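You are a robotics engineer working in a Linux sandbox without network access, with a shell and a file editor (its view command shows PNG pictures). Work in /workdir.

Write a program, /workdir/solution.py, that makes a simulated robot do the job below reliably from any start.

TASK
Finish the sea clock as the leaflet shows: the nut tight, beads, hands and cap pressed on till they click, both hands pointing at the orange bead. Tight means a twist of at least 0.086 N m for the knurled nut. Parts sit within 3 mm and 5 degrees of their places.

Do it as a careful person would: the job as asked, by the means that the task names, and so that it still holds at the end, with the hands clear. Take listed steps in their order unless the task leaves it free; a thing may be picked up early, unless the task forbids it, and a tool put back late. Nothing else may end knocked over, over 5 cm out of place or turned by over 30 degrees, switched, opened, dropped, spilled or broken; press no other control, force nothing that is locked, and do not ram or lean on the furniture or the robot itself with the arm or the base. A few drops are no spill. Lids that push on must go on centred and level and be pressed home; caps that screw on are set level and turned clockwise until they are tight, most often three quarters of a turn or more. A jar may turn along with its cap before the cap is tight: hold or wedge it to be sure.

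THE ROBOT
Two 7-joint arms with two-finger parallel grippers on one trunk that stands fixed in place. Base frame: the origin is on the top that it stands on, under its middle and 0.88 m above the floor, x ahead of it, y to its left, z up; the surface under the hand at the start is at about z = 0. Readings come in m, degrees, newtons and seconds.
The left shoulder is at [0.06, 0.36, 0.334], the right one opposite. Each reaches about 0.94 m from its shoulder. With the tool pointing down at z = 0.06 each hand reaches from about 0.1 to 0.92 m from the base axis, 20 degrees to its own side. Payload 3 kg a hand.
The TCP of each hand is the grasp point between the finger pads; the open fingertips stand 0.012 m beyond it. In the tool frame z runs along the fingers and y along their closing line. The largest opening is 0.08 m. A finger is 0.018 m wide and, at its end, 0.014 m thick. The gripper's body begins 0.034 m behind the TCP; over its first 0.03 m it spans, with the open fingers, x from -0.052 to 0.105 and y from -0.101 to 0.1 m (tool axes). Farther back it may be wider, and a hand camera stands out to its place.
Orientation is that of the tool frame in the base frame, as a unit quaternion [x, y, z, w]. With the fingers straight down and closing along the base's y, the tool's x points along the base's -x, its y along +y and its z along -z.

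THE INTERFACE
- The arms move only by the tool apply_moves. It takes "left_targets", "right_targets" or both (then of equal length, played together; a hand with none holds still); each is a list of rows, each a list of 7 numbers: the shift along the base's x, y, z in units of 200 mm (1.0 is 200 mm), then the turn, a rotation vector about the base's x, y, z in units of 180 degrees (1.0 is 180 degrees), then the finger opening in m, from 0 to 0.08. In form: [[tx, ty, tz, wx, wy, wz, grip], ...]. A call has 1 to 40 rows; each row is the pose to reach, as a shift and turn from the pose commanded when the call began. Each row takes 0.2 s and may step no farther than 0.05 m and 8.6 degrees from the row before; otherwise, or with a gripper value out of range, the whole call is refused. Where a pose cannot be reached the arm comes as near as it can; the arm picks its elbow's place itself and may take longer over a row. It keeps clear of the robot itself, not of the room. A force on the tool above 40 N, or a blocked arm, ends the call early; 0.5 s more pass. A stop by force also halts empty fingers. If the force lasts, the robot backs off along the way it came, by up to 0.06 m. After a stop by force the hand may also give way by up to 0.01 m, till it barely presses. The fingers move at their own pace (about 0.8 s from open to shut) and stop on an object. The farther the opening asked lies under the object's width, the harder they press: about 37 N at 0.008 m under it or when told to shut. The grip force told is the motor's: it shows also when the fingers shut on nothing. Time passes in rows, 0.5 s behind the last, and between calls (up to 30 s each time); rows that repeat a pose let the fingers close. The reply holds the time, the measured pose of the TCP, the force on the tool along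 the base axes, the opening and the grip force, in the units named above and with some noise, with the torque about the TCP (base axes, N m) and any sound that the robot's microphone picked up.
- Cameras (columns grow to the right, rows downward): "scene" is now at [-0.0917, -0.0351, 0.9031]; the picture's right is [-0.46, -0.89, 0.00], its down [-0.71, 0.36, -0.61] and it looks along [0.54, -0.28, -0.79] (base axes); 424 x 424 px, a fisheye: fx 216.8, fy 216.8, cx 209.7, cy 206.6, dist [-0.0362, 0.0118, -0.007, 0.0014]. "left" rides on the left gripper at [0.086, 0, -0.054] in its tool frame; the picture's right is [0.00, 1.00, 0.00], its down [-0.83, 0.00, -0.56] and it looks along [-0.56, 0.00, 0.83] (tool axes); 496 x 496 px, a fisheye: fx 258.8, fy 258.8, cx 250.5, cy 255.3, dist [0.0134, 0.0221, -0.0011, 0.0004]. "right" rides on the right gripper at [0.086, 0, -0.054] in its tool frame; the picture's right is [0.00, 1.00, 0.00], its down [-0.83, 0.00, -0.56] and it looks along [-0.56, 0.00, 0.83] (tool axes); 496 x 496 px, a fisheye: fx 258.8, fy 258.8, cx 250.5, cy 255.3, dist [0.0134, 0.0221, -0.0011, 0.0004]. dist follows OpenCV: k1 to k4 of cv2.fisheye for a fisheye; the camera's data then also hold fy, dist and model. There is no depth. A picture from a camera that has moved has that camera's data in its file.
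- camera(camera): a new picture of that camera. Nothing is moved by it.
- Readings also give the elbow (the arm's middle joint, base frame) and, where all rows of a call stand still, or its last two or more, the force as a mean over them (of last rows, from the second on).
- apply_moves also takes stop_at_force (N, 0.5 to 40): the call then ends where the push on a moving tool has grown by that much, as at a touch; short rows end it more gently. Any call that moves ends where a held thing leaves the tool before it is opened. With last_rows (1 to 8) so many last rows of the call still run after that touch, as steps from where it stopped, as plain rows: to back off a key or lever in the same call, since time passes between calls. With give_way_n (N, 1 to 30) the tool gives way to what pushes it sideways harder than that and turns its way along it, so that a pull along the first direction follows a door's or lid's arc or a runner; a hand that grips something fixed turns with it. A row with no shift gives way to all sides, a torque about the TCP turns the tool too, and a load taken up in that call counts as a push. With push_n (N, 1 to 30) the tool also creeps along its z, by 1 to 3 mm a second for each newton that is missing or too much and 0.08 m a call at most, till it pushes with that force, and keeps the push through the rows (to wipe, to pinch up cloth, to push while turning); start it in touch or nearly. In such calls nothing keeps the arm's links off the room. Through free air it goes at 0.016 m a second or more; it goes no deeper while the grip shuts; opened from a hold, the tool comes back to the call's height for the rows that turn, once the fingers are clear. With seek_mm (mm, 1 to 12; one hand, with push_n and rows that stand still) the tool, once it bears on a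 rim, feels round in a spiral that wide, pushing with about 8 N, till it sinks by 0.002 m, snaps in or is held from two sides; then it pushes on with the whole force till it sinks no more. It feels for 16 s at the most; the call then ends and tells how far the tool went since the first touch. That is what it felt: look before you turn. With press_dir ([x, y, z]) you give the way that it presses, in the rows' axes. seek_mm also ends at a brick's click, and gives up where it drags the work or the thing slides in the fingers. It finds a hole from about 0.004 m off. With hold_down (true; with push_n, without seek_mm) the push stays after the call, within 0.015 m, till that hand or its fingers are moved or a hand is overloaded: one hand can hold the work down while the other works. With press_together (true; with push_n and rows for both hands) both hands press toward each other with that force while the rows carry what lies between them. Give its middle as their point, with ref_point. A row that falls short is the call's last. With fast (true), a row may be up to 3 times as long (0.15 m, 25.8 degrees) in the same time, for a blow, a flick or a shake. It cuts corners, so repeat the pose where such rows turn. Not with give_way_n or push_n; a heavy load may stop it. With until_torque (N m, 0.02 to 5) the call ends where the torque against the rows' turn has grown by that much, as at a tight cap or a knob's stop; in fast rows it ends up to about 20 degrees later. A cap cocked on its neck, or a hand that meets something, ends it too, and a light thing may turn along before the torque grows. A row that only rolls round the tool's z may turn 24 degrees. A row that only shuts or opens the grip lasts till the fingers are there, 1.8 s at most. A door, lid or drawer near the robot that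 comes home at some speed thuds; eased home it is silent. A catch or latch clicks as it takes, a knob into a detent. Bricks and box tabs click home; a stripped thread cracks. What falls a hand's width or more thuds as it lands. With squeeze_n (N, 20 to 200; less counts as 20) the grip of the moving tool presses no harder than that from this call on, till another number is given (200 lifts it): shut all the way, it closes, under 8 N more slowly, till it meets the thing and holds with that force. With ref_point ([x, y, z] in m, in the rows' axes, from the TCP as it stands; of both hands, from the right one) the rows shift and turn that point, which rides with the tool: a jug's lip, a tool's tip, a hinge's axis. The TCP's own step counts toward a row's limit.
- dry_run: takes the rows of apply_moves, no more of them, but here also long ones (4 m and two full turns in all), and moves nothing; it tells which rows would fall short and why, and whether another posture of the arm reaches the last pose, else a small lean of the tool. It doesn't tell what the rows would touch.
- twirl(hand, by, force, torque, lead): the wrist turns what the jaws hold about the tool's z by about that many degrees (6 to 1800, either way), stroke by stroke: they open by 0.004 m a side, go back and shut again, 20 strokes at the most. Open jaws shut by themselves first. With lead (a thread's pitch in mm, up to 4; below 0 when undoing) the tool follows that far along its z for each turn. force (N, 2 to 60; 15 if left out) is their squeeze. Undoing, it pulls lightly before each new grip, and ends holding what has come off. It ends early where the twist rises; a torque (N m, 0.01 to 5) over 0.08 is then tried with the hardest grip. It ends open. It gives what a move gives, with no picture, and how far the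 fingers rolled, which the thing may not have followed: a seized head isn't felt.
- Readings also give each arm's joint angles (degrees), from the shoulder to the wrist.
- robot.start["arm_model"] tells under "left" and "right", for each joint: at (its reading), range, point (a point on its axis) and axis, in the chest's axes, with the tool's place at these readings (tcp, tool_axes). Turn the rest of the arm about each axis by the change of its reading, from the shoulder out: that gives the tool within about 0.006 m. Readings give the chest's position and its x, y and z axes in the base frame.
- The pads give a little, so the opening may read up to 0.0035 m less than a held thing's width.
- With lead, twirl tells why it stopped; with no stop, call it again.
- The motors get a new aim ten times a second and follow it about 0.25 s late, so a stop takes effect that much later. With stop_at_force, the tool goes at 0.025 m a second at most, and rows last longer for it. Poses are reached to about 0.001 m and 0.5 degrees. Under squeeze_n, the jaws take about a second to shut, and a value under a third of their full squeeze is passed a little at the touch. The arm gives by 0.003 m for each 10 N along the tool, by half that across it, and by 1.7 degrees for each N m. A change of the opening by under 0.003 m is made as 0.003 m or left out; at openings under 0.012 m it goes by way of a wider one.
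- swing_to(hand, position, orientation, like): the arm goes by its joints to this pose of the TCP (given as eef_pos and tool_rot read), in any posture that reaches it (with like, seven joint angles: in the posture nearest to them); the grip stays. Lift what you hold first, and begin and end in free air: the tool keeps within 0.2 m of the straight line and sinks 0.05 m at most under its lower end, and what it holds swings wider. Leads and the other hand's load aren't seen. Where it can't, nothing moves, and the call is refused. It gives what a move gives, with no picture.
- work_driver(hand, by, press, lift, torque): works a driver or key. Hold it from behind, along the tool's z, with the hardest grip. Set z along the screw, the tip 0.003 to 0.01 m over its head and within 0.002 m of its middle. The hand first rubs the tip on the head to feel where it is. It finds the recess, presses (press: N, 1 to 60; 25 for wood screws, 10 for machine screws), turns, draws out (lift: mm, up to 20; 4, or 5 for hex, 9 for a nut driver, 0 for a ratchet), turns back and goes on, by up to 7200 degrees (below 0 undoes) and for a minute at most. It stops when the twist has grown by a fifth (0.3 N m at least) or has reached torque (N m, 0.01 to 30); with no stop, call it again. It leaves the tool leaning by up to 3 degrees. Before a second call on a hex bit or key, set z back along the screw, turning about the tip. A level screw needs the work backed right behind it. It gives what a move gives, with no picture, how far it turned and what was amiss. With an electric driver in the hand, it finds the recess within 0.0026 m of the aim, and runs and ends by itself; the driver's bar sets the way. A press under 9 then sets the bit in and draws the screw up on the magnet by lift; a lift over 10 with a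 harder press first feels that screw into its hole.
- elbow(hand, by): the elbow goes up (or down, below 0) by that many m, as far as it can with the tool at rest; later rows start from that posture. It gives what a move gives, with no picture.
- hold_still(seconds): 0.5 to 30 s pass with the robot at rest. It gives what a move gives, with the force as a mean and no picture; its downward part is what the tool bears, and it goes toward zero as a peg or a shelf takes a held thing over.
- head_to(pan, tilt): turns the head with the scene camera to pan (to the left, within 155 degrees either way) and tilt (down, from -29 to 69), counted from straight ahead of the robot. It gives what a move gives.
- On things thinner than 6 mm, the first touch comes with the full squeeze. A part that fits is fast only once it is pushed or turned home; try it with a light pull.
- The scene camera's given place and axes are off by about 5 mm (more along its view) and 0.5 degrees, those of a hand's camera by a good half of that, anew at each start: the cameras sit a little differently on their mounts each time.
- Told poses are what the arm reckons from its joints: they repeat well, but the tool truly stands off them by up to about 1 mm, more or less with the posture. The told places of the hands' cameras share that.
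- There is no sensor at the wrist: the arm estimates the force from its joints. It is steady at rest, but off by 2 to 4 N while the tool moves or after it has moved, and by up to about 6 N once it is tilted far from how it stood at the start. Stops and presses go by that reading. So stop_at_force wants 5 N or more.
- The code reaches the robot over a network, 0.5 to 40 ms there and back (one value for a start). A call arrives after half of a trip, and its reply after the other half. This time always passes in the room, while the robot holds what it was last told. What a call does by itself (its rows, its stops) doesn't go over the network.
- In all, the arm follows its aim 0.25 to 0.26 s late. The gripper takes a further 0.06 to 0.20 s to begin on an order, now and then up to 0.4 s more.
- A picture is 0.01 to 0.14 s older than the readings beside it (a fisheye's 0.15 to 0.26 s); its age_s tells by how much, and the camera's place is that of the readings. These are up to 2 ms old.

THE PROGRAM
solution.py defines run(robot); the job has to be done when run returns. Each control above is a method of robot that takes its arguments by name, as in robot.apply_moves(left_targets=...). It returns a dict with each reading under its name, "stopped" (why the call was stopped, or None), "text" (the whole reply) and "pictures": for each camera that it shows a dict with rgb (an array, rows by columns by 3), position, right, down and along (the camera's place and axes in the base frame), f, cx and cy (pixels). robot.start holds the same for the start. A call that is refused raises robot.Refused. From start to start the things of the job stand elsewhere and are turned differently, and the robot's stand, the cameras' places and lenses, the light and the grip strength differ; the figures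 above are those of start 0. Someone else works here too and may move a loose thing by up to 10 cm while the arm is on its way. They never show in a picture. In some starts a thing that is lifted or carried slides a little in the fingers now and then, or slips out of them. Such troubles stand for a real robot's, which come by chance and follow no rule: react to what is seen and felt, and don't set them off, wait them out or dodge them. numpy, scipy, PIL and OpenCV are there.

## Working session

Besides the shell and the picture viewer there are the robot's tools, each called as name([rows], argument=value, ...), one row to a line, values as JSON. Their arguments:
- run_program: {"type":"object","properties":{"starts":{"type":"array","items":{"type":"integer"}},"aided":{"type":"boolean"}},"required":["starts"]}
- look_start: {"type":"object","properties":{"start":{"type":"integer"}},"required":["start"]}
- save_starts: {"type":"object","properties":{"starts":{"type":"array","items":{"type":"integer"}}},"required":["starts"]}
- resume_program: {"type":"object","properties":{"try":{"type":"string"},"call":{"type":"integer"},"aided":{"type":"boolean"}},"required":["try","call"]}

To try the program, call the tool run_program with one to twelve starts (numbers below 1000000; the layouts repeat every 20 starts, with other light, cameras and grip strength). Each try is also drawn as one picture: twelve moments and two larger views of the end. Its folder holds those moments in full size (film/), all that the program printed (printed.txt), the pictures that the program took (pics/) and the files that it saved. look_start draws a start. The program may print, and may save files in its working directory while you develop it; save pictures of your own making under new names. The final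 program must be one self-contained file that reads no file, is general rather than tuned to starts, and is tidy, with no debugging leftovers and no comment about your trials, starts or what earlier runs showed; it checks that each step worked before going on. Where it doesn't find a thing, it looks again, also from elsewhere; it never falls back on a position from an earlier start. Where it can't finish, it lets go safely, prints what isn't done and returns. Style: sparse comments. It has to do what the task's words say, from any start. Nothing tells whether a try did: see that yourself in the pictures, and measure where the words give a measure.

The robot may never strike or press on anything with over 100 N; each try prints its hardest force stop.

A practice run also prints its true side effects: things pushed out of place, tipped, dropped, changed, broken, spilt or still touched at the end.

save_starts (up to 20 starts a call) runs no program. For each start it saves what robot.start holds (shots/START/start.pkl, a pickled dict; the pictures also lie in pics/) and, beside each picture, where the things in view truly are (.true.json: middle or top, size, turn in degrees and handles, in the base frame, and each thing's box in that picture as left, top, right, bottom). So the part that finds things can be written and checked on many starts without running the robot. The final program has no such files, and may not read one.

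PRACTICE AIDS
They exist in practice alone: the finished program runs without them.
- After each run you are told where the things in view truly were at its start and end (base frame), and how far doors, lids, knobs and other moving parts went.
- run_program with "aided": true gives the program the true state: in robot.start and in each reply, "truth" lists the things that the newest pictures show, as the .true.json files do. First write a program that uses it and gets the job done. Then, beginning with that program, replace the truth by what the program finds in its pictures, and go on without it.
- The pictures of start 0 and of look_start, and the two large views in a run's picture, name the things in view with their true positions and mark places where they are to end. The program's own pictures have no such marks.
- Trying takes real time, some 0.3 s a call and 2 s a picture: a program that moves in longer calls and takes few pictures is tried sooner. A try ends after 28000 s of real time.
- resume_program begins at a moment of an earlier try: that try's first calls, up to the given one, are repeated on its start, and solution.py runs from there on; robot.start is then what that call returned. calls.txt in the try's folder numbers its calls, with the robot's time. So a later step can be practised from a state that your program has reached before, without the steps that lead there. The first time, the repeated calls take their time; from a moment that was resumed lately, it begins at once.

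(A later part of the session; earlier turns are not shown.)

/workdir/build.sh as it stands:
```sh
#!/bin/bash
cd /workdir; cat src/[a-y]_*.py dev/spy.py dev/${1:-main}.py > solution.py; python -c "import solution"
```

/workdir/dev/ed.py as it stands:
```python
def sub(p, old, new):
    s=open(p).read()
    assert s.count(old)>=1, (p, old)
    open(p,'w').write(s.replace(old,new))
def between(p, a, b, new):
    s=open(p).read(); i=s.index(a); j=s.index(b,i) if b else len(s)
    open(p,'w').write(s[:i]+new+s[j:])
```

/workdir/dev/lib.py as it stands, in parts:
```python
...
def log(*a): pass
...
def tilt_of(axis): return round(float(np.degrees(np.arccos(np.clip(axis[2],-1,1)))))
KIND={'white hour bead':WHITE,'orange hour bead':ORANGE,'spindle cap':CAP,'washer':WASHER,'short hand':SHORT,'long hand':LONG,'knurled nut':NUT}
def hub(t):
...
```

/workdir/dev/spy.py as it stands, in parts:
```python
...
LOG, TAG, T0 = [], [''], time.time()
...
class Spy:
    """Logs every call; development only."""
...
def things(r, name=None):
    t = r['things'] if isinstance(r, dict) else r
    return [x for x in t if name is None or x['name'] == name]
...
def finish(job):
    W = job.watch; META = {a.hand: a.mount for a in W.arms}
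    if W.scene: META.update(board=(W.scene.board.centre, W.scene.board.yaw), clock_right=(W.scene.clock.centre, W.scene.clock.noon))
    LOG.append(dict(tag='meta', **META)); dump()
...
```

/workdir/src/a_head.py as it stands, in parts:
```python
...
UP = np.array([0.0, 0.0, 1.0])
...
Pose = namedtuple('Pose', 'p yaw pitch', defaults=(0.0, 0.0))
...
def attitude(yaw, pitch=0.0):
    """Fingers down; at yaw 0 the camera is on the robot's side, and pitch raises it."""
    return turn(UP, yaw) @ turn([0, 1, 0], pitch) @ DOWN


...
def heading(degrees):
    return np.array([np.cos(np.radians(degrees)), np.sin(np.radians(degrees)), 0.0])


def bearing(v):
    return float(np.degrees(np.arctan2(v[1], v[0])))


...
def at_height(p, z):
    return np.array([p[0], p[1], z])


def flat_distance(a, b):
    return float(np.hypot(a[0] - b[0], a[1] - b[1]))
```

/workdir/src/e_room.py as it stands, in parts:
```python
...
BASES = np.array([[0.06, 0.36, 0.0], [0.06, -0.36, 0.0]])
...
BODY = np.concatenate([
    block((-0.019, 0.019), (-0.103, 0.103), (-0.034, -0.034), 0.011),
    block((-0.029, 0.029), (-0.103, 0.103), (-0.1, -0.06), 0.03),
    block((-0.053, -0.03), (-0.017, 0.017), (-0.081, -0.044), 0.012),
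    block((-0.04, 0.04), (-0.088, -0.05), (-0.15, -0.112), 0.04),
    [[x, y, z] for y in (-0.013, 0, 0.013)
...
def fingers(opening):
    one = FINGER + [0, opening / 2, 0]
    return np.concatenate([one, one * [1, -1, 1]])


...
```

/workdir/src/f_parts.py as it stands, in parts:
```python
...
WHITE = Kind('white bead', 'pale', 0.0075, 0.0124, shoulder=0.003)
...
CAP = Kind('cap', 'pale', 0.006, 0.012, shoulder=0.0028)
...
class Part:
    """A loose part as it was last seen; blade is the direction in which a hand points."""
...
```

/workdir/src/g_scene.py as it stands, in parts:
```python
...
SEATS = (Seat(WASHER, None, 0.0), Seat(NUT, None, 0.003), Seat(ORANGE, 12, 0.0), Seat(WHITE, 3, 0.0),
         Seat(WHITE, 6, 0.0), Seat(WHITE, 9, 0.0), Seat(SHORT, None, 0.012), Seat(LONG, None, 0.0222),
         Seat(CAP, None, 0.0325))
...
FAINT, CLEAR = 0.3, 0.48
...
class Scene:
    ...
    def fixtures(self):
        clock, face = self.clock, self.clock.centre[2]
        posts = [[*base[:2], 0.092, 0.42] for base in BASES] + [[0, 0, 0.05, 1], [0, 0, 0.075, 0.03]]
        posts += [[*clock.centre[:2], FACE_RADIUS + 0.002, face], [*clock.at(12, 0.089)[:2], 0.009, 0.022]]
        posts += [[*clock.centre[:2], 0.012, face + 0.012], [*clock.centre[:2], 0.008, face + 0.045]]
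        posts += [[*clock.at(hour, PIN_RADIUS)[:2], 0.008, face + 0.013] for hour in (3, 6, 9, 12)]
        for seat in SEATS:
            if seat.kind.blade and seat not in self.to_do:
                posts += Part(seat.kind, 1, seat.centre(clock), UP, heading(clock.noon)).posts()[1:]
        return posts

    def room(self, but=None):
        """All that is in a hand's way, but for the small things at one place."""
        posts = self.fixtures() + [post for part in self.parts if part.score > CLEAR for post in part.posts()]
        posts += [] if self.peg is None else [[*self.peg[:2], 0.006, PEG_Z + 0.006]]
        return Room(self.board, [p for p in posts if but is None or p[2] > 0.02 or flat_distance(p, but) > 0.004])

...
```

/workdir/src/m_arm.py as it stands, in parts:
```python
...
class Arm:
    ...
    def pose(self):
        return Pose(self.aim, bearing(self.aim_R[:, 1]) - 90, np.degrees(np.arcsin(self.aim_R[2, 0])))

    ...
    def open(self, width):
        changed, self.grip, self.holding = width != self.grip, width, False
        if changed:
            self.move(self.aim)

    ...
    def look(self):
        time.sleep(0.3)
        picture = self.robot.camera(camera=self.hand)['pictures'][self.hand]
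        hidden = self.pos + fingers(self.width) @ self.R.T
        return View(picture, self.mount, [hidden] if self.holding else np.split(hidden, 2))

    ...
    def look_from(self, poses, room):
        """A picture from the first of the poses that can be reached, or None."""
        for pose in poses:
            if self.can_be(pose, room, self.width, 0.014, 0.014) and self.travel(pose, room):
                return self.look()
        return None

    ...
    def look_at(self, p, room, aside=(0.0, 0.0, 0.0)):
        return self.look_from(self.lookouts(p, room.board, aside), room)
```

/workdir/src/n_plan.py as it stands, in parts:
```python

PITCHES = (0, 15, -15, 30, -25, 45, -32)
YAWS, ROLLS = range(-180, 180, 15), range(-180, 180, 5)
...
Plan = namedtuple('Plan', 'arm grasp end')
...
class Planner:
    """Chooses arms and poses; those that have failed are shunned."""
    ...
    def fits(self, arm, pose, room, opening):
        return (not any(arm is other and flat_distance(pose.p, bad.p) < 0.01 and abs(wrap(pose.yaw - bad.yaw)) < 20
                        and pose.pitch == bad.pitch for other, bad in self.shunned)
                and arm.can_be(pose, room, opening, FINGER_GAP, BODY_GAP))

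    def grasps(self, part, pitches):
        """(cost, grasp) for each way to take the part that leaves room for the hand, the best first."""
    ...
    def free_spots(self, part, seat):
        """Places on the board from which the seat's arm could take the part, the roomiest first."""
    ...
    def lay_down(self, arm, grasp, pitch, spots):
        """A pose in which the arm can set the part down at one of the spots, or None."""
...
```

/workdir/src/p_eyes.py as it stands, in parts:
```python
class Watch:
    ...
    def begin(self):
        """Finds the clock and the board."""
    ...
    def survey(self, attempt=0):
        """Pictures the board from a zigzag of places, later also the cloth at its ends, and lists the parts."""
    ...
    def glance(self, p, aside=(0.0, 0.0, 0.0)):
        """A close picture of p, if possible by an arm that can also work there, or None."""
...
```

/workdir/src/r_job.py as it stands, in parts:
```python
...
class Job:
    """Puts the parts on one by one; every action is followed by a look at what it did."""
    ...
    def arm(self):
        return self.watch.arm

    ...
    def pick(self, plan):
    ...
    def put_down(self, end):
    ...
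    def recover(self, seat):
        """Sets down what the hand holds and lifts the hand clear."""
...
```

```bash
cd /workdir && python - <<'E'
import sys; sys.path.insert(0,'/workdir/dev')
from lib import *
rows=[l.strip().split('|') for l in open('runs/036_start4/log.txt') if l.startswith('RES')]
print([l.strip() for l in open('runs/036_start4/log.txt') if l.startswith('no way')])
D={}
for r in rows:
    by,th,rel,pitch,z=map(float,r[1:6])
    if len(r)<9: print(r); continue
    rad=0.23-0.005*(int(r[6])-1)+float(r[8]); base=BASES[1] if by<0 else 0*UP
    P=base+rad*heading(th)+z*UP+np.concatenate([BODY,fingers(0.026)])@attitude(th+rel,pitch).T
    d=np.linalg.norm((P-base)[:,:2],axis=1); k=d.argmin()
    D.setdefault((by,th,rel,pitch),[]).append('%3d%s(min r %3d at z %3d)'%(rad*1000,'' if 'body' in r[7] else '*',d[k]*1000,P[k,2]*1000))
for k,v in D.items(): print([int(x) if abs(x)>1 else x for x in k],*v)
E
```

```text
['no way 20 0 45', 'no way 20 45 0', 'no way 20 315 45', 'no way 45 0 0', 'no way 70 0 45', 'no way 70 0 30', 'no way 70 0 0', 'no way 70 45 45', 'no way 70 45 0', 'no way 70 90 0', 'no way 70 135 0', 'no way 70 180 0', 'no way 70 180 -15', 'no way 70 180 -32', 'no way 70 225 -32', 'no way 70 270 0']
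['RES', '0.0', '0', '0', '45', '0.115', 'every row is in reach']
['RES', '0.0', '0', '180', '-32', '0.115', 'every row is in reach']
[-0.36, 20, 0.0, 30] 165(min r 107 at z 131) 163(min r 105 at z 176) 129*(min r  71 at z 231)
[-0.36, 20, 0.0, 0.0] 214(min r 106 at z  87) 214(min r 106 at z 132) 180*(min r  72 at z 187)
[-0.36, 20, 45, 45] 135(min r 105 at z 113) 134(min r 104 at z 158) 134(min r 104 at z 213)
[-0.36, 20, 90, 0.0] 206(min r 103 at z  49) 206(min r 103 at z  94) 199(min r  96 at z 149)
[-0.36, 20, 135, 0.0] 176(min r  97 at z 115) 180*(min r 101 at z 160) 163(min r  87 at z 215)
[-0.36, 20, 135, -25] 141(min r  96 at z  53) 141*(min r  96 at z  98) 135(min r  92 at z 153)
[-0.36, 20, 180, 0.0] 157(min r  95 at z 195) 159(min r  97 at z 240) 130*(min r  68 at z 295)
[-0.36, 20, 180, -15] 144(min r 104 at z  71) 144(min r 104 at z 116) 119(min r  79 at z 171)
[-0.36, 20, 180, -32] 125(min r 103 at z  80) 125(min r 103 at z 125) 121*(min r  99 at z 180)
[-0.36, 20, 225, -32] 141(min r 101 at z  53) 145(min r 104 at z  98) 137*(min r  98 at z 153)
[-0.36, 20, 270, 0.0] 209(min r 106 at z  48) 208(min r 105 at z  94) 198(min r  95 at z 149)
[-0.36, 45, 0.0, 45] 139(min r 109 at z 113) 120(min r  90 at z 158) 120(min r  90 at z 213)
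[-0.36, 45, 0.0, 30] 166(min r 108 at z 131) 163(min r 105 at z 176) 122*(min r  64 at z 231)
[-0.36, 45, 45, 45] 298*(min r 246 at z  52) 253*(min r 204 at z  97) 135(min r 105 at z 213)
[-0.36, 45, 45, 0.0] 179(min r 100 at z 115) 175(min r  96 at z 160) 164(min r  87 at z 215)
[-0.36, 45, 90, 0.0] 206(min r 103 at z  49) 206(min r 103 at z  94) 199(min r  96 at z 149)
[-0.36, 45, 135, 0.0] 179(min r 100 at z 115) 175(min r  96 at z 160) 165(min r  88 at z 215)
[-0.36, 45, 135, -25] 145(min r  99 at z  53) 150*(min r 103 at z  98) 140(min r  96 at z 153)
[-0.36, 45, 180, 0.0] 158(min r  96 at z 195) 158(min r  96 at z 240) 144*(min r  81 at z 295)
[-0.36, 45, 180, -15] 144(min r 104 at z  71) 144(min r 104 at z 116) 118(min r  78 at z 171)
[-0.36, 45, 180, -32] 126(min r 104 at z  80) 129(min r 107 at z 125) 119(min r  97 at z 180)
[-0.36, 45, 225, -32] 139(min r 100 at z  53) 139(min r 100 at z  98) 135(min r  97 at z 153)
[-0.36, 45, 270, 0.0] 209(min r 106 at z  49) 209(min r 106 at z  94) 199(min r  96 at z 149)
[-0.36, 45, 315, 45] 136(min r 106 at z 113) 135(min r 105 at z 158) 135(min r 105 at z 213)
[-0.36, 70, 135, -25] 148(min r 101 at z  53) 149(min r 102 at z  98) 143*(min r  98 at z 153)
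[-0.36, 70, 315, 45] 135(min r 105 at z 113) 134(min r 104 at z 158) 134(min r 104 at z 213)
[0.0, 0.0, 0.0, 45]  49(min r  19 at z 113)  57(min r  28 at z 158)
[0.0, 0.0, 0.0, 30]  77(min r  19 at z 131)  67(min r   9 at z 176)  55(min r   0 at z 202)
[0.0, 0.0, 0.0, 0.0] 143(min r  35 at z  87) 123(min r  15 at z 132) 111(min r   3 at z 187)
[0.0, 0.0, 45, 45]  71(min r  42 at z  12)  75(min r  46 at z  57)  46(min r  18 at z 112)
[0.0, 0.0, 45, 0.0] 113(min r  51 at z 115) 101(min r  42 at z 160)  91(min r  35 at z 295)
[0.0, 0.0, 90, 0.0] 145(min r  42 at z  49) 123(min r  20 at z  94) 108(min r   5 at z 149)
[0.0, 0.0, 135, 0.0]  95(min r  38 at z 195)  78(min r  24 at z 240)  48(min r  11 at z 215)
[0.0, 0.0, 135, -25]  78(min r  46 at z  77)  75(min r  43 at z 122)  44(min r  14 at z 177)
[0.0, 0.0, 180, 0.0]  86(min r  24 at z 195)  71(min r   9 at z 240)  59(min r   3 at z 295)
[0.0, 0.0, 180, -15]  75(min r  35 at z  71)  59(min r  20 at z 116)  43(min r   6 at z 171)
[0.0, 0.0, 180, -32]  54(min r  32 at z  80)  58(min r  36 at z 125)
[0.0, 0.0, 225, -32]  74(min r  45 at z   9)  74(min r  45 at z  54)  45(min r  17 at z 180)
[0.0, 0.0, 270, 0.0] 145(min r  42 at z  49) 123(min r  20 at z  94) 108(min r   5 at z 149)
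[0.0, 0.0, 315, 45]  71(min r  42 at z  12)  75(min r  46 at z  57)  46(min r  18 at z 112)
```

```bash
cd /workdir && python - <<'E'
import sys; sys.path.insert(0,'dev')
from ed import *
sub('src/n_plan.py',"PITCHES = (0, 15, -15, 30, -25, 45, -32)","PITCHES = (0, 15, -15, 30, -23, 45, -29)")
sub('src/g_scene.py',"posts = [[*base[:2], 0.092, 0.42] for base in BASES] + [[0, 0, 0.05, 1], [0, 0, 0.075, 0.03]]",
"posts = [[*base[:2], radius, top] for base in BASES for radius, top in ((0.102, 0.175), (0.092, 0.42))]\n        posts += [[0, 0, 0.05, 1], [0, 0, 0.075, 0.03]]")
E
cat > dev/ex23.py <<'E'
def run(robot):
    robot = Spy(robot); job = Job(robot); W = job.watch
    try:
        sc = job.scene = W.begin(); P = job.planner = Planner(W); W.survey()
        rng = np.random.default_rng(int(abs(sc.clock.noon) * 100))
        for name, kind, n in (('spindle cap', CAP, 9), ('white hour bead', WHITE, 4)):
            guess = max((p for p in sc.parts if p.kind is kind), key=lambda p: p.score); p = guess.centre; sc.parts.remove(guess)
            for k in range(n):
                try:
                    TAG[0] = f'{kind.name}{k} top'; W.glance(p); arm = W.arm
                    t = min(things(robot.truth, name), key=lambda t: flat_distance(t['centre'], p)); p = np.array(t['centre']); log('TRUE', t)
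                    TAG[0] = f'{kind.name}{k} obl'
                    for a in (-110, 0, 110): arm.look_at(p, sc.room(), 0.075 * heading(bearing(sc.board.centre - p) + a))
                    TAG[0] = f'{kind.name}{k} low'
                    y0 = arm.pose.yaw
                    for a in (0, 120, 240): arm.look_from([Pose(at_height(p, 0.075), y0 + a + d) for d in (0, 20, -20, 40, -40)], sc.room())
                    TAG[0] = f'{kind.name}{k} near'
                    part = Part(kind, FAINT, p); a, b = [(-29, 45), (45, -29)][rng.integers(2)]
                    if t['tilt'] > 160 or t['tilt'] < 20 or rng.random() < 0.7:
                        G = P.grasps(part, [a]); rng.shuffle(G); spots = P.free_spots(part, SEATS[0]); sc.parts.append(part)
                        for _, g in G:
                            if abs((g.pose.p - p)[:2]).max() < 0.001 and P.fits(arm, g.pose, sc.room(but=p), g.opening):
                                end = P.lay_down(arm, g, b, spots)
                                if end: break
                        else: sc.parts.remove(part); continue
                    else:
                        G = P.grasps(part, [0]); rng.shuffle(G); spots = P.free_spots(part, SEATS[0]); rng.shuffle(spots); sc.parts.append(part)
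                        g = next(g for _, g in G if abs((g.pose.p - p)[:2]).max() < 0.001 and P.fits(arm, g.pose, sc.room(but=p), g.opening)); end = P.lay_down(arm, g, 0, spots)
                    job.pick(Plan(arm, g, end)); TAG[0] = f'{kind.name}{k} held'; arm.look(); job.put_down(end); p = sc.parts.pop().centre
                except Setback as e:
                    log('SETBACK', e); job.recover(SEATS[0])
            sc.parts.append(Part(kind, 1, p))
    finally:
        finish(job)
E
./build.sh ex23
```

```text
(no output)
```

run_program(starts=[7,9,13,14,17], aided=true)

```text
start 7: the program ran to its end; ended at 831 s after 551 calls; force stops 0; side effects: none; picture: runs/037_start7/film.png
truly, at the start (base frame, m): clock face middle [0.248, -0.003, 0.041], turned -92.0 degrees; washer middle [0.318, 0.129, 0.019], turned -92.0 degrees; knurled nut middle [0.254, 0.147, 0.014], turned -66.0 degrees; short hand middle [0.228, -0.124, 0.014], turned 98.0 degrees; long hand middle [0.28, -0.19, 0.014], turned -92.0 degrees; spindle cap middle [0.224, -0.23, 0.015], turned -71.0 degrees; orange hour bead middle [0.301, 0.271, 0.015], turned -101.0 degrees; white hour bead middle [0.31, 0.187, 0.015], turned -103.0 degrees; white hour bead middle [0.196, 0.285, 0.015], turned 169.0 degrees; white hour bead middle [0.215, 0.247, 0.015], turned -38.0 degrees; resin stirrer head middle [0.396, 0.45, 0.299], slid to 0.0 (shut 0.0, open 0.11); resin stirrer paddle middle [0.348, 0.45, 0.184], turned to 0.0 degrees (shut 0.0, open 360.0); resin stirrer plug middle [0.673, 0.35, 0.24], turned -90.0 degrees; sea clock leaflet middle [0.51, -0.067, 0.133], turned -88.0 degrees; ink bottle middle [0.567, -0.252, 0.578], turned -100.0 degrees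; paint shaker plug middle [0.673, 0.15, 0.24], turned -90.0 degrees
truly, at the end (base frame, m): clock face middle [0.248, -0.003, 0.041], turned -92.0 degrees; washer middle [0.318, 0.129, 0.019], turned -92.0 degrees; knurled nut middle [0.255, 0.147, 0.014], turned -66.0 degrees; long hand middle [0.28, -0.19, 0.014], turned -92.0 degrees; spindle cap middle [0.23, -0.248, 0.015], turned -165.0 degrees; orange hour bead middle [0.301, 0.271, 0.015], turned -101.0 degrees; white hour bead middle [0.31, 0.187, 0.015], turned -103.0 degrees; white hour bead middle [0.196, 0.285, 0.015], turned 169.0 degrees; white hour bead middle [0.239, 0.224, 0.016], turned -177.0 degrees; paint shaker rubber cup middle [0.453, 0.23, 0.082], slid to -0.0 (shut 0.0, open 0.004); paint shaker middle [0.453, 0.23, 0.035], turned -90.0 degrees; clock making board middle [0.244, -0.003, 0.011], turned -92.0 degrees; resin stirrer power switch middle [0.399, 0.398, 0.035], turned to -0.0 degrees (shut 0.0, open 40.0); solvent pad middle [0.218, 0.46, 0.012], turned -90.0 degrees; resin stirrer paddle middle [0.348, 0.45, 0.184], turned to 0.0 degrees (shut 0.0, open 360.0); resin bench first stack first drawer middle [0.119, 0.326, -0.134], slid to 0.0 (shut 0.0, open 0.38)
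truly, parts that move: resin stirrer head slides from 0 (shut) to 110 (open) mm: 0 at the start, 0 to 0 on the way, 0 at the end; resin stirrer paddle turns from 0 (shut) to 360 (open) degrees: 0 at the start, 0 to 0 on the way, 0 at the end; resin stirrer power switch turns from 0 (shut) to 40 (open) degrees: -0 at the start, -0 to -0 on the way, -0 at the end; paint shaker rubber cup slides from 0 (shut) to 4 (open) mm: -0 at the start, -0 to -0 on the way, -0 at the end; resin bench first stack first drawer slides from 0 (shut) to 380 (open) mm: 0 at the start, 0 to 0 on the way, 0 at the end; ultraviolet lamp tray slides from 0 (shut) to 130 (open) mm: 0 at the start, 0 to 0 on the way, 0 at the end; ultraviolet lamp start button slides from 0 (shut) to 3 (open) mm: -0 at the start, -0 to -0 on the way, -0 at the end

start 9: the program crashed; ended at 125 s after 96 calls; force stops 0; side effects: none; picture: runs/037_start9/film.png
truly, at the start (base frame, m): clock face middle [0.271, -0.042, 0.041], turned -179.0 degrees; washer middle [0.353, 0.075, 0.019], turned -90.0 degrees; knurled nut middle [0.281, 0.076, 0.014], turned 22.0 degrees; short hand middle [0.263, -0.187, 0.014], turned -117.0 degrees; long hand middle [0.328, -0.245, 0.014], turned -90.0 degrees; spindle cap middle [0.21, -0.299, 0.015], turned 30.0 degrees; orange hour bead middle [0.325, 0.221, 0.015], turned 9.0 degrees; white hour bead middle [0.353, 0.137, 0.015], turned -90.0 degrees; white hour bead middle [0.209, 0.195, 0.015], turned -111.0 degrees; white hour bead middle [0.255, 0.115, 0.015], turned 18.0 degrees; resin stirrer head middle [0.396, 0.4, 0.299], slid to 0.0 (shut 0.0, open 0.11); sea clock leaflet middle [0.505, -0.12, 0.133], turned -90.0 degrees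; resin stirrer paddle middle [0.348, 0.4, 0.184], turned to 0.0 degrees (shut 0.0, open 360.0); resin stirrer plug middle [0.673, 0.3, 0.24], turned -90.0 degrees; paint shaker plug middle [0.673, 0.1, 0.24], turned -90.0 degrees; paint shaker rubber cup middle [0.453, 0.18, 0.082], slid to -0.0 (shut 0.0, open 0.004)
truly, at the end (base frame, m): clock face middle [0.271, -0.042, 0.041], turned -179.0 degrees; washer middle [0.353, 0.075, 0.019], turned -90.0 degrees; knurled nut middle [0.281, 0.076, 0.014], turned 22.0 degrees; short hand middle [0.263, -0.187, 0.014], turned -117.0 degrees; long hand middle [0.328, -0.245, 0.014], turned -90.0 degrees; spindle cap middle [0.288, 0.164, 0.015], turned -55.0 degrees; orange hour bead middle [0.325, 0.221, 0.015], turned 9.0 degrees; white hour bead middle [0.353, 0.137, 0.015], turned -90.0 degrees; white hour bead middle [0.209, 0.195, 0.015], turned -111.0 degrees; white hour bead middle [0.255, 0.115, 0.015], turned 18.0 degrees; paint shaker rubber cup middle [0.453, 0.18, 0.082], slid to -0.0 (shut 0.0, open 0.004); resin stirrer head middle [0.396, 0.4, 0.299], slid to 0.0 (shut 0.0, open 0.11); ink bottle middle [0.569, -0.353, 0.578], turned -58.0 degrees; ink bottle middle [0.568, -0.4, 0.578], turned -110.0 degrees; ink bottle middle [0.567, -0.302, 0.578], turned -100.0 degrees; ink bottle middle [0.565, -0.447, 0.578], turned -108.0 degrees
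truly, parts that move: resin stirrer head slides from 0 (shut) to 110 (open) mm: 0 at the start, 0 to 0 on the way, 0 at the end; resin stirrer paddle turns from 0 (shut) to 360 (open) degrees: 0 at the start, 0 to 0 on the way, 0 at the end; paint shaker rubber cup slides from 0 (shut) to 4 (open) mm: -0 at the start, -0 to -0 on the way, -0 at the end; resin stirrer power switch turns from 0 (shut) to 40 (open) degrees: -0 at the start, -0 to -0 on the way, -0 at the end; resin bench first stack first drawer slides from 0 (shut) to 380 (open) mm: 0 at the start, 0 to 0 on the way, 0 at the end; ultraviolet lamp tray slides from 0 (shut) to 130 (open) mm: 0 at the start, 0 to 0 on the way, 0 at the end; ultraviolet lamp start button slides from 0 (shut) to 3 (open) mm: -0 at the start, -0 to -0 on the way, -0 at the end
Traceback (most recent call last):
  File "solution.py", line 1559, in run
    TAG[0] = f'{kind.name}{k} top'; W.glance(p); arm = W.arm
                                    ~~~~~~~~^^^
  File "solution.py", line 1162, in glance
    self.use(arm)
    ~~~~~~~~^^^^^
  File "solution.py", line 1127, in use
    raise Failed(f'the {self.arm.hand} arm cannot make way')
<run_path>.Failed: the left arm cannot make way

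start 13: the program crashed; ended at 530 s after 371 calls; force stops 1, the hardest at 40 N; side effects: none; picture: runs/037_start13/film.png
truly, at the start (base frame, m): clock face middle [0.289, -0.01, 0.041], turned -90.0 degrees; washer middle [0.353, 0.125, 0.019], turned -90.0 degrees; knurled nut middle [0.297, 0.125, 0.014], turned -90.0 degrees; short hand middle [0.293, -0.134, 0.014], turned -134.0 degrees; long hand middle [0.29, -0.25, 0.014], turned 102.0 degrees; spindle cap middle [0.201, -0.279, 0.015], turned -37.0 degrees; orange hour bead middle [0.342, 0.276, 0.015], turned -77.0 degrees; white hour bead middle [0.373, 0.208, 0.015], turned 89.0 degrees; white hour bead middle [0.273, 0.249, 0.015], turned 11.0 degrees; white hour bead middle [0.241, 0.165, 0.015], turned 35.0 degrees; resin stirrer head middle [0.396, 0.45, 0.299], slid to 0.0 (shut 0.0, open 0.11); resin stirrer plug middle [0.673, 0.35, 0.24], turned -90.0 degrees; paint shaker rubber cup middle [0.453, 0.23, 0.082], slid to -0.0 (shut 0.0, open 0.004); resin stirrer paddle middle [0.348, 0.45, 0.184], turned to 0.0 degrees (shut 0.0, open 360.0); paint shaker plug middle [0.673, 0.15, 0.24], turned -90.0 degrees; paint shaker middle [0.453, 0.23, 0.035], turned -90.0 degrees
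truly, at the end (base frame, m): clock face middle [0.289, -0.01, 0.041], turned -90.0 degrees; washer middle [0.353, 0.125, 0.019], turned -90.0 degrees; knurled nut middle [0.297, 0.125, 0.014], turned -90.0 degrees; short hand middle [0.293, -0.134, 0.014], turned -134.0 degrees; long hand middle [0.29, -0.25, 0.014], turned 102.0 degrees; spindle cap middle [0.328, -0.162, 0.015], turned 79.0 degrees; orange hour bead middle [0.342, 0.276, 0.015], turned -77.0 degrees; white hour bead middle [0.373, 0.208, 0.015], turned 89.0 degrees; white hour bead middle [0.273, 0.249, 0.015], turned 11.0 degrees; white hour bead middle [0.241, 0.165, 0.015], turned 35.0 degrees; clock making board middle [0.285, -0.01, 0.011], turned -90.0 degrees; sea clock leaflet middle [0.513, -0.065, 0.133], turned -91.0 degrees; ink bottle middle [0.565, -0.397, 0.578], turned -108.0 degrees; ink bottle middle [0.568, -0.35, 0.578], turned -110.0 degrees; ink bottle middle [0.569, -0.304, 0.578], turned -58.0 degrees; ultraviolet lamp tray middle [0.375, -0.42, 0.019], slid to 0.0 (shut 0.0, open 0.13)
truly, parts that move: resin stirrer head slides from 0 (shut) to 110 (open) mm: 0 at the start, 0 to 0 on the way, 0 at the end; paint shaker rubber cup slides from 0 (shut) to 4 (open) mm: -0 at the start, -0 to -0 on the way, -0 at the end; resin stirrer paddle turns from 0 (shut) to 360 (open) degrees: 0 at the start, 0 to 0 on the way, 0 at the end; resin stirrer power switch turns from 0 (shut) to 40 (open) degrees: -0 at the start, -0 to -0 on the way, -0 at the end; resin bench first stack first drawer slides from 0 (shut) to 380 (open) mm: 0 at the start, 0 to 0 on the way, 0 at the end; ultraviolet lamp tray slides from 0 (shut) to 130 (open) mm: 0 at the start, 0 to 0 on the way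, 0 at the end; ultraviolet lamp start button slides from 0 (shut) to 3 (open) mm: -0 at the start, -0 to -0 on the way, -0 at the end
Traceback (most recent call last):
  File "solution.py", line 1556, in run
    guess = max((p for p in sc.parts if p.kind is kind), key=lambda p: p.score); p = guess.centre; sc.parts.remove(guess)
ValueError: max() iterable argument is empty

start 14: the program crashed; ended at 59 s after 49 calls; force stops 0; side effects: none; picture: runs/037_start14/film.png
truly, at the start (base frame, m): clock face middle [0.245, -0.002, 0.041], turned -176.0 degrees; washer middle [0.345, 0.125, 0.019], turned -90.0 degrees; knurled nut middle [0.275, 0.151, 0.014], turned 80.0 degrees; short hand middle [0.216, -0.179, 0.014], turned -111.0 degrees; long hand middle [0.317, -0.195, 0.014], turned -90.0 degrees; spindle cap middle [0.181, -0.238, 0.015], turned -107.0 degrees; orange hour bead middle [0.363, 0.268, 0.015], turned 42.0 degrees; white hour bead middle [0.345, 0.187, 0.015], turned -90.0 degrees; white hour bead middle [0.199, 0.239, 0.015], turned 24.0 degrees; white hour bead middle [0.254, 0.207, 0.015], turned 100.0 degrees; resin stirrer head middle [0.396, 0.45, 0.299], slid to 0.0 (shut 0.0, open 0.11); resin stirrer paddle middle [0.348, 0.45, 0.184], turned to 0.0 degrees (shut 0.0, open 360.0); resin stirrer plug middle [0.673, 0.35, 0.24], turned -90.0 degrees; paint shaker rubber cup middle [0.453, 0.23, 0.082], slid to -0.0 (shut 0.0, open 0.004); sea clock leaflet middle [0.509, -0.07, 0.133], turned -95.0 degrees; paint shaker plug middle [0.673, 0.15, 0.24], turned -90.0 degrees
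truly, at the end (base frame, m): clock face middle [0.245, -0.002, 0.041], turned -176.0 degrees; washer middle [0.345, 0.125, 0.019], turned -90.0 degrees; knurled nut middle [0.275, 0.151, 0.014], turned 80.0 degrees; long hand middle [0.317, -0.195, 0.014], turned -90.0 degrees; orange hour bead middle [0.363, 0.268, 0.015], turned 42.0 degrees; white hour bead middle [0.345, 0.187, 0.015], turned -90.0 degrees; white hour bead middle [0.199, 0.239, 0.015], turned 24.0 degrees; white hour bead middle [0.254, 0.207, 0.015], turned 100.0 degrees; paint shaker rubber cup middle [0.453, 0.23, 0.082], slid to -0.0 (shut 0.0, open 0.004); paint shaker middle [0.453, 0.23, 0.035], turned -90.0 degrees; resin stirrer power switch middle [0.399, 0.398, 0.035], turned to -0.0 degrees (shut 0.0, open 40.0); resin stirrer paddle middle [0.348, 0.45, 0.184], turned to 0.0 degrees (shut 0.0, open 360.0); resin stirrer middle [0.383, 0.45, 0.185], turned -90.0 degrees; solvent pad middle [0.218, 0.46, 0.012], turned -90.0 degrees; resin stirrer head middle [0.396, 0.45, 0.299], slid to 0.0 (shut 0.0, open 0.11); resin stirrer cord middle [0.622, 0.366, 0.061]
truly, parts that move: resin stirrer head slides from 0 (shut) to 110 (open) mm: 0 at the start, 0 to 0 on the way, 0 at the end; resin stirrer paddle turns from 0 (shut) to 360 (open) degrees: 0 at the start, 0 to 0 on the way, 0 at the end; paint shaker rubber cup slides from 0 (shut) to 4 (open) mm: -0 at the start, -0 to -0 on the way, -0 at the end; resin stirrer power switch turns from 0 (shut) to 40 (open) degrees: -0 at the start, -0 to -0 on the way, -0 at the end; resin bench first stack first drawer slides from 0 (shut) to 380 (open) mm: 0 at the start, 0 to 0 on the way, 0 at the end; ultraviolet lamp tray slides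 from 0 (shut) to 130 (open) mm: 0 at the start, 0 to 0 on the way, 0 at the end; ultraviolet lamp start button slides from 0 (shut) to 3 (open) mm: -0 at the start, -0 to -0 on the way, -0 at the end
Traceback (most recent call last):
  File "solution.py", line 1560, in run
    t = min(things(robot.truth, name), key=lambda t: flat_distance(t['centre'], p)); p = np.array(t['centre']); log('TRUE', t)
ValueError: min() iterable argument is empty

start 17: the program ran to its end; ended at 843 s after 572 calls; force stops 0; side effects: none; picture: runs/037_start17/film.png
truly, at the start (base frame, m): clock face middle [0.282, 0.053, 0.041], turned -89.0 degrees; washer middle [0.344, 0.189, 0.019], turned -89.0 degrees; knurled nut middle [0.266, 0.172, 0.014], turned -126.0 degrees; short hand middle [0.289, -0.069, 0.014], turned 120.0 degrees; long hand middle [0.323, -0.131, 0.014], turned -89.0 degrees; spindle cap middle [0.182, -0.152, 0.015], turned -98.0 degrees; orange hour bead middle [0.342, 0.309, 0.015], turned -89.0 degrees; white hour bead middle [0.331, 0.247, 0.015], turned 13.0 degrees; white hour bead middle [0.248, 0.333, 0.015], turned -19.0 degrees; white hour bead middle [0.217, 0.278, 0.015], turned 93.0 degrees; resin stirrer head middle [0.396, 0.5, 0.299], slid to 0.0 (shut 0.0, open 0.11); resin stirrer paddle middle [0.348, 0.5, 0.184], turned to 0.0 degrees (shut 0.0, open 360.0); sea clock leaflet middle [0.522, -0.016, 0.133], turned -91.0 degrees; paint shaker rubber cup middle [0.453, 0.28, 0.082], slid to -0.0 (shut 0.0, open 0.004); paint shaker plug middle [0.673, 0.2, 0.24], turned -90.0 degrees; resin stirrer power switch middle [0.399, 0.448, 0.035], turned to -0.0 degrees (shut 0.0, open 40.0)
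truly, at the end (base frame, m): clock face middle [0.282, 0.053, 0.041], turned -89.0 degrees; washer middle [0.344, 0.189, 0.019], turned -89.0 degrees; knurled nut middle [0.266, 0.172, 0.014], turned -126.0 degrees; short hand middle [0.289, -0.069, 0.014], turned 120.0 degrees; long hand middle [0.323, -0.131, 0.014], turned -89.0 degrees; spindle cap middle [0.22, -0.141, 0.015], turned -2.0 degrees; orange hour bead middle [0.342, 0.309, 0.015], turned -89.0 degrees; white hour bead middle [0.331, 0.247, 0.015], turned 13.0 degrees; white hour bead middle [0.248, 0.333, 0.015], turned -19.0 degrees; white hour bead middle [0.254, 0.263, 0.016], turned 35.0 degrees; paint shaker rubber cup middle [0.453, 0.28, 0.082], slid to -0.0 (shut 0.0, open 0.004); paint shaker middle [0.453, 0.28, 0.035], turned -90.0 degrees; clock making board middle [0.278, 0.053, 0.011], turned -89.0 degrees; resin stirrer power switch middle [0.399, 0.448, 0.035], turned to -0.0 degrees (shut 0.0, open 40.0); solvent pad middle [0.218, 0.51, 0.012], turned -90.0 degrees; resin stirrer middle [0.383, 0.5, 0.185], turned -90.0 degrees
truly, parts that move: resin stirrer head slides from 0 (shut) to 110 (open) mm: 0 at the start, 0 to 0 on the way, 0 at the end; resin stirrer paddle turns from 0 (shut) to 360 (open) degrees: 0 at the start, 0 to 0 on the way, 0 at the end; paint shaker rubber cup slides from 0 (shut) to 4 (open) mm: -0 at the start, -0 to -0 on the way, -0 at the end; resin stirrer power switch turns from 0 (shut) to 40 (open) degrees: -0 at the start, -0 to -0 on the way, -0 at the end; ultraviolet lamp tray slides from 0 (shut) to 130 (open) mm: 0 at the start, 0 to 0 on the way, 0 at the end; ultraviolet lamp start button slides from 0 (shut) to 3 (open) mm: -0 at the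 start, -0 to -0 on the way, -0 at the end
```

```bash
cd /workdir && tail -8 runs/037_start9/log.txt | cut -c1-260; echo; grep -n -B6 -A3 "force on the tool r\|above 40\|blocked\|40 N" runs/037_start13/log.txt | cut -c1-260 | head -30; echo; grep -n -B5 -A3 "stopped" runs/034_start11/log.txt | grep -v "changed by as much" | grep -B5 -A3 "stopped.*\(40\|over\|above\)" | cut -c1-260 | head -30; tail -22 runs/037_start14/log.txt | cut -c1-150
```

```text
   #88 camera l 32 cap0 held
   #89 swing l t114/131 [283.8, -58.8, 110.9] yaw -149.7 pitch 14.2 F [-1.1, 0.1, -3.6] Tz -0.03 w 12.2  
   #90 swing l t116/134 [277.2, 162.9, 115.1] yaw -135.1 pitch 44.9 F [-1.2, 1.6, -2.3] Tz -0.08 w 12.2  
   #92 apply l t117/135 [277.5, 163.0, 40.6] yaw -135.2 pitch 44.9 F [-0.3, 1.4, -1.1] Tz -0.08 w 12.2  
   #93 apply l t119/138 [277.6, 162.6, 25.1] yaw -135.2 pitch 44.9 F [-0.4, 2.3, -0.8] Tz -0.07 w 12.2 {'stop_at_force': 6} 
   #94 apply l t120/139 [277.6, 162.6, 25.1] yaw -135.2 pitch 44.9 F [-0.2, 2.3, -0.7] Tz -0.06 w 25.2  
   #95 apply l t122/141 [276.9, 163.2, 114.4] yaw -135.2 pitch 44.9 F [0.2, 1.1, -2.9] Tz -0.08 w 25.2  
   #96 swing l t126/143 [306.5, 144.0, 293.0] yaw -15.7 pitch 0.1 F [-0.4, 0.7, -2.4] Tz 0.04 w 25.2  ['the left forearm leant on something, up to 37 N', 'hardest press of base, trunk or arm so far: 37 N', 'stopped (left hand): the arm was blocked (forearm on 

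322-   #299 apply l t433/451 [283.2, 141.1, 114.9] yaw -210.1 pitch 0.4 F [0.1, -0.3, -1.3] Tz -0.11 w 24.5  
323-   #300 swing l t435/452 [283.5, 140.9, 115.4] yaw -139.7 pitch -29.0 F [-1.1, -1.3, -2.6] Tz 0.05 w 24.5  
324-   #302 apply l t436/453 [283.5, 140.7, 61.8] yaw -139.9 pitch -28.9 F [-2.1, 1.0, -4.1] Tz 0.22 w 24.5  
325-   #303 camera l 82 cap6 near
326-NEAR 0.33 [ 2.   1.2 -0. ] [0. 0. 0.]
327-   #304 apply l t437/455 [283.3, 140.7, 43.0] yaw -139.9 pitch -29.0 F [-0.2, 1.9, -3.8] Tz 0.28 w 24.5  
328:   #305 apply l t438/456 [283.5, 140.9, 33.1] yaw -140.0 pitch -29.0 F [0.9, 0.5, -3.5] Tz 0.1 w 24.5 {'stop_at_force': 7} ['stopped in row 5 (left hand): the force on the tool passed its limit at 40 N (the readings are from after the ']
329-SETBACK something is under the fingers
330-   #306 apply l t439/457 [283.4, 140.9, 33.1] yaw -140.0 pitch -29.0 F [0.9, 0.4, -3.4] Tz 0.1 w 29.6  
331-   #307 apply l t441/458 [283.1, 141.5, 115.2] yaw -140.0 pitch -28.9 F [-1.9, -0.6, -3.4] Tz 0.14 w 29.6  

135-   #107 camera r 29 
136-TRACK [248.77  -1.47  35.3 ] 3.73 [0.2 0.1 0.1 0.2 0.3 0.1 0.2]
137-   #108 apply r t343/649 [249.0, -1.6, 114.7] yaw -0.1 pitch -0.0 F [1.9, -0.8, -0.6] Tz -0.1 w 35.1  
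138-   #109 apply r t344/650 [249.1, -1.5, 73.6] yaw -0.1 pitch -0.0 F [0.5, -1.2, 0.9] Tz 0.24 w 35.1  
139-   #110 apply r t346/652 [248.9, -1.3, 58.4] yaw -0.1 pitch -0.0 F [1.6, -0.2, 1.8] Tz 0.17 w 35.1 {'stop_at_force': 7} 
140:   #111 apply r t347/655 [248.8, -1.8, 59.3] yaw -0.1 pitch -0.0 F [0.3, 0.4, 0.3] Tz 0.11 w 4.8 {'squeeze_n': 60} ['stopped in row 1 (right hand): the force on the tool passed its limit at 40 N (the readings are from after the']
141-SETBACK nut the fingers shut on nothing
142-   #112 apply r t348/657 [248.7, -1.9, 59.2] yaw -0.1 pitch -0.0 F [0.2, 0.2, -0.1] Tz 0.14 w 29.8  
143-   #113 apply r t349/658 [249.3, -2.1, 114.8] yaw -0.1 pitch -0.0 F [1.8, 0.1, -0.9] Tz -0.17 w 29.8  
   #43 camera r 17 
   #44 swing r t48/57 [275.7, 198.5, 134.6] yaw -0.2 pitch 19.9 F [0.2, 0.2, -0.1] Tz 0.16 w 80.0  
   #45 camera r 18 
   #46 swing r t50/59 [325.5, 250.2, 135.1] yaw 0.2 pitch 0.2 F [-0.3, -1.5, 0.4] Tz 0.1 w 80.0  
   #47 camera r 19 
SCAN 
      long hand 0.91 [285.9, -194.3, 13.5] T0 pt -0.5 
      white bead 0.94 [253.6, 206.5, 15.2] T0 
      short hand 0.74 [198.2, -172.0, 13.5] T0 pt -20.5 
      orange bead 0.88 [361.1, 267.7, 15.2] T0 
      white bead 0.81 [198.4, 239.0, 15.2] T0 
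      nut 0.78 [274.4, 151.4, 13.5] T0 
      cap 0.77 [343.6, 186.0, 15.0] T90 az -165 
      washer 0.67 [343.2, 125.1, 18.5] T0 
      cap 0.44 [178.2, -238.7, 15.0] T90 az 14 
      white bead 0.19 [421.5, 297.6, 8.0] T0 
      white bead 0.11 [314.5, 291.3, 8.0] T0 
      white bead 0.07 [179.9, 357.1, 8.0] T0 
      white bead 0.06 [175.8, 345.1, 8.0] T0 
      white bead 0.05 [169.1, 61.2, 8.0] T0
   #48 swing r t59/74 [343.7, 271.8, 114.9] yaw -269.8 pitch 0.1 F [-0.7, -1.1, -0.3] Tz 0.09 w 80.0  
   #49 camera r 20 cap0 top
```

```bash
cd /workdir && for s in 7 9 13 17; do grep TRUE runs/037_start$s/log.txt | sed "s/.*'name': '\([a-z]\)[^']*'.*'tilt': \([0-9]*\).*/\1\2/" | tr '\n' ' '; echo; done; grep -h "stopped" runs/034_start11/log.txt runs/037_start13/log.txt | grep -v "changed by as\|twist" | cut -c1-300
```

```text
s0 s90 s90 s90 s86 s86 s90 s90 s90 w0 w180 w90 w180 
s0 
s0 s90 s90 s90 s180 s180 s90 s90 s90 
s0 s0 s86 s86 s90 s90 s90 s90 s180 w0 w85 w85 w90 
   #111 apply r t347/655 [248.8, -1.8, 59.3] yaw -0.1 pitch -0.0 F [0.3, 0.4, 0.3] Tz 0.11 w 4.8 {'squeeze_n': 60} ['stopped in row 1 (right hand): the force on the tool passed its limit at 40 N (the readings are from after the']
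   #443 apply r t803/1283 [182.3, -6.3, 50.5] yaw -150.1 pitch -0.0 F [1.9, 0.7, 0.3] Tz 0.0 w 13.6 {'push_n': 8, 'seek_mm': 3, 'press_dir': [0, 0, -1]} ['the right tool went since the first touch: [0.0001, -0.0001, -0.001]', 'heard: snap', 'stopped in row 3 (right hand): it sank and bears again, or
   #583 apply l t998/1582 [247.6, 1.0, 82.5] yaw -0.2 pitch 0.1 F [-0.4, 1.9, -0.1] Tz -0.27 w 11.6 {'push_n': 8, 'seek_mm': 3, 'press_dir': [0, 0, -1]} ['the left tool went since the first touch: [0.0001, 0.0047, -0.0047]', 'stopped in row 3 (left hand): it sank and bears again, or is held from two
   #238 apply l t340/356 [246.0, -182.7, 114.3] yaw -34.7 pitch 45.2 F [-0.6, 1.3, -4.1] Tz 0.13 w 0.0  ['stopped in row 9 (left hand): the held thing left the tool; the commanded pose is now the measured one']
   #305 apply l t438/456 [283.5, 140.9, 33.1] yaw -140.0 pitch -29.0 F [0.9, 0.5, -3.5] Tz 0.1 w 24.5 {'stop_at_force': 7} ['stopped in row 5 (left hand): the force on the tool passed its limit at 40 N (the readings are from after the ']
```

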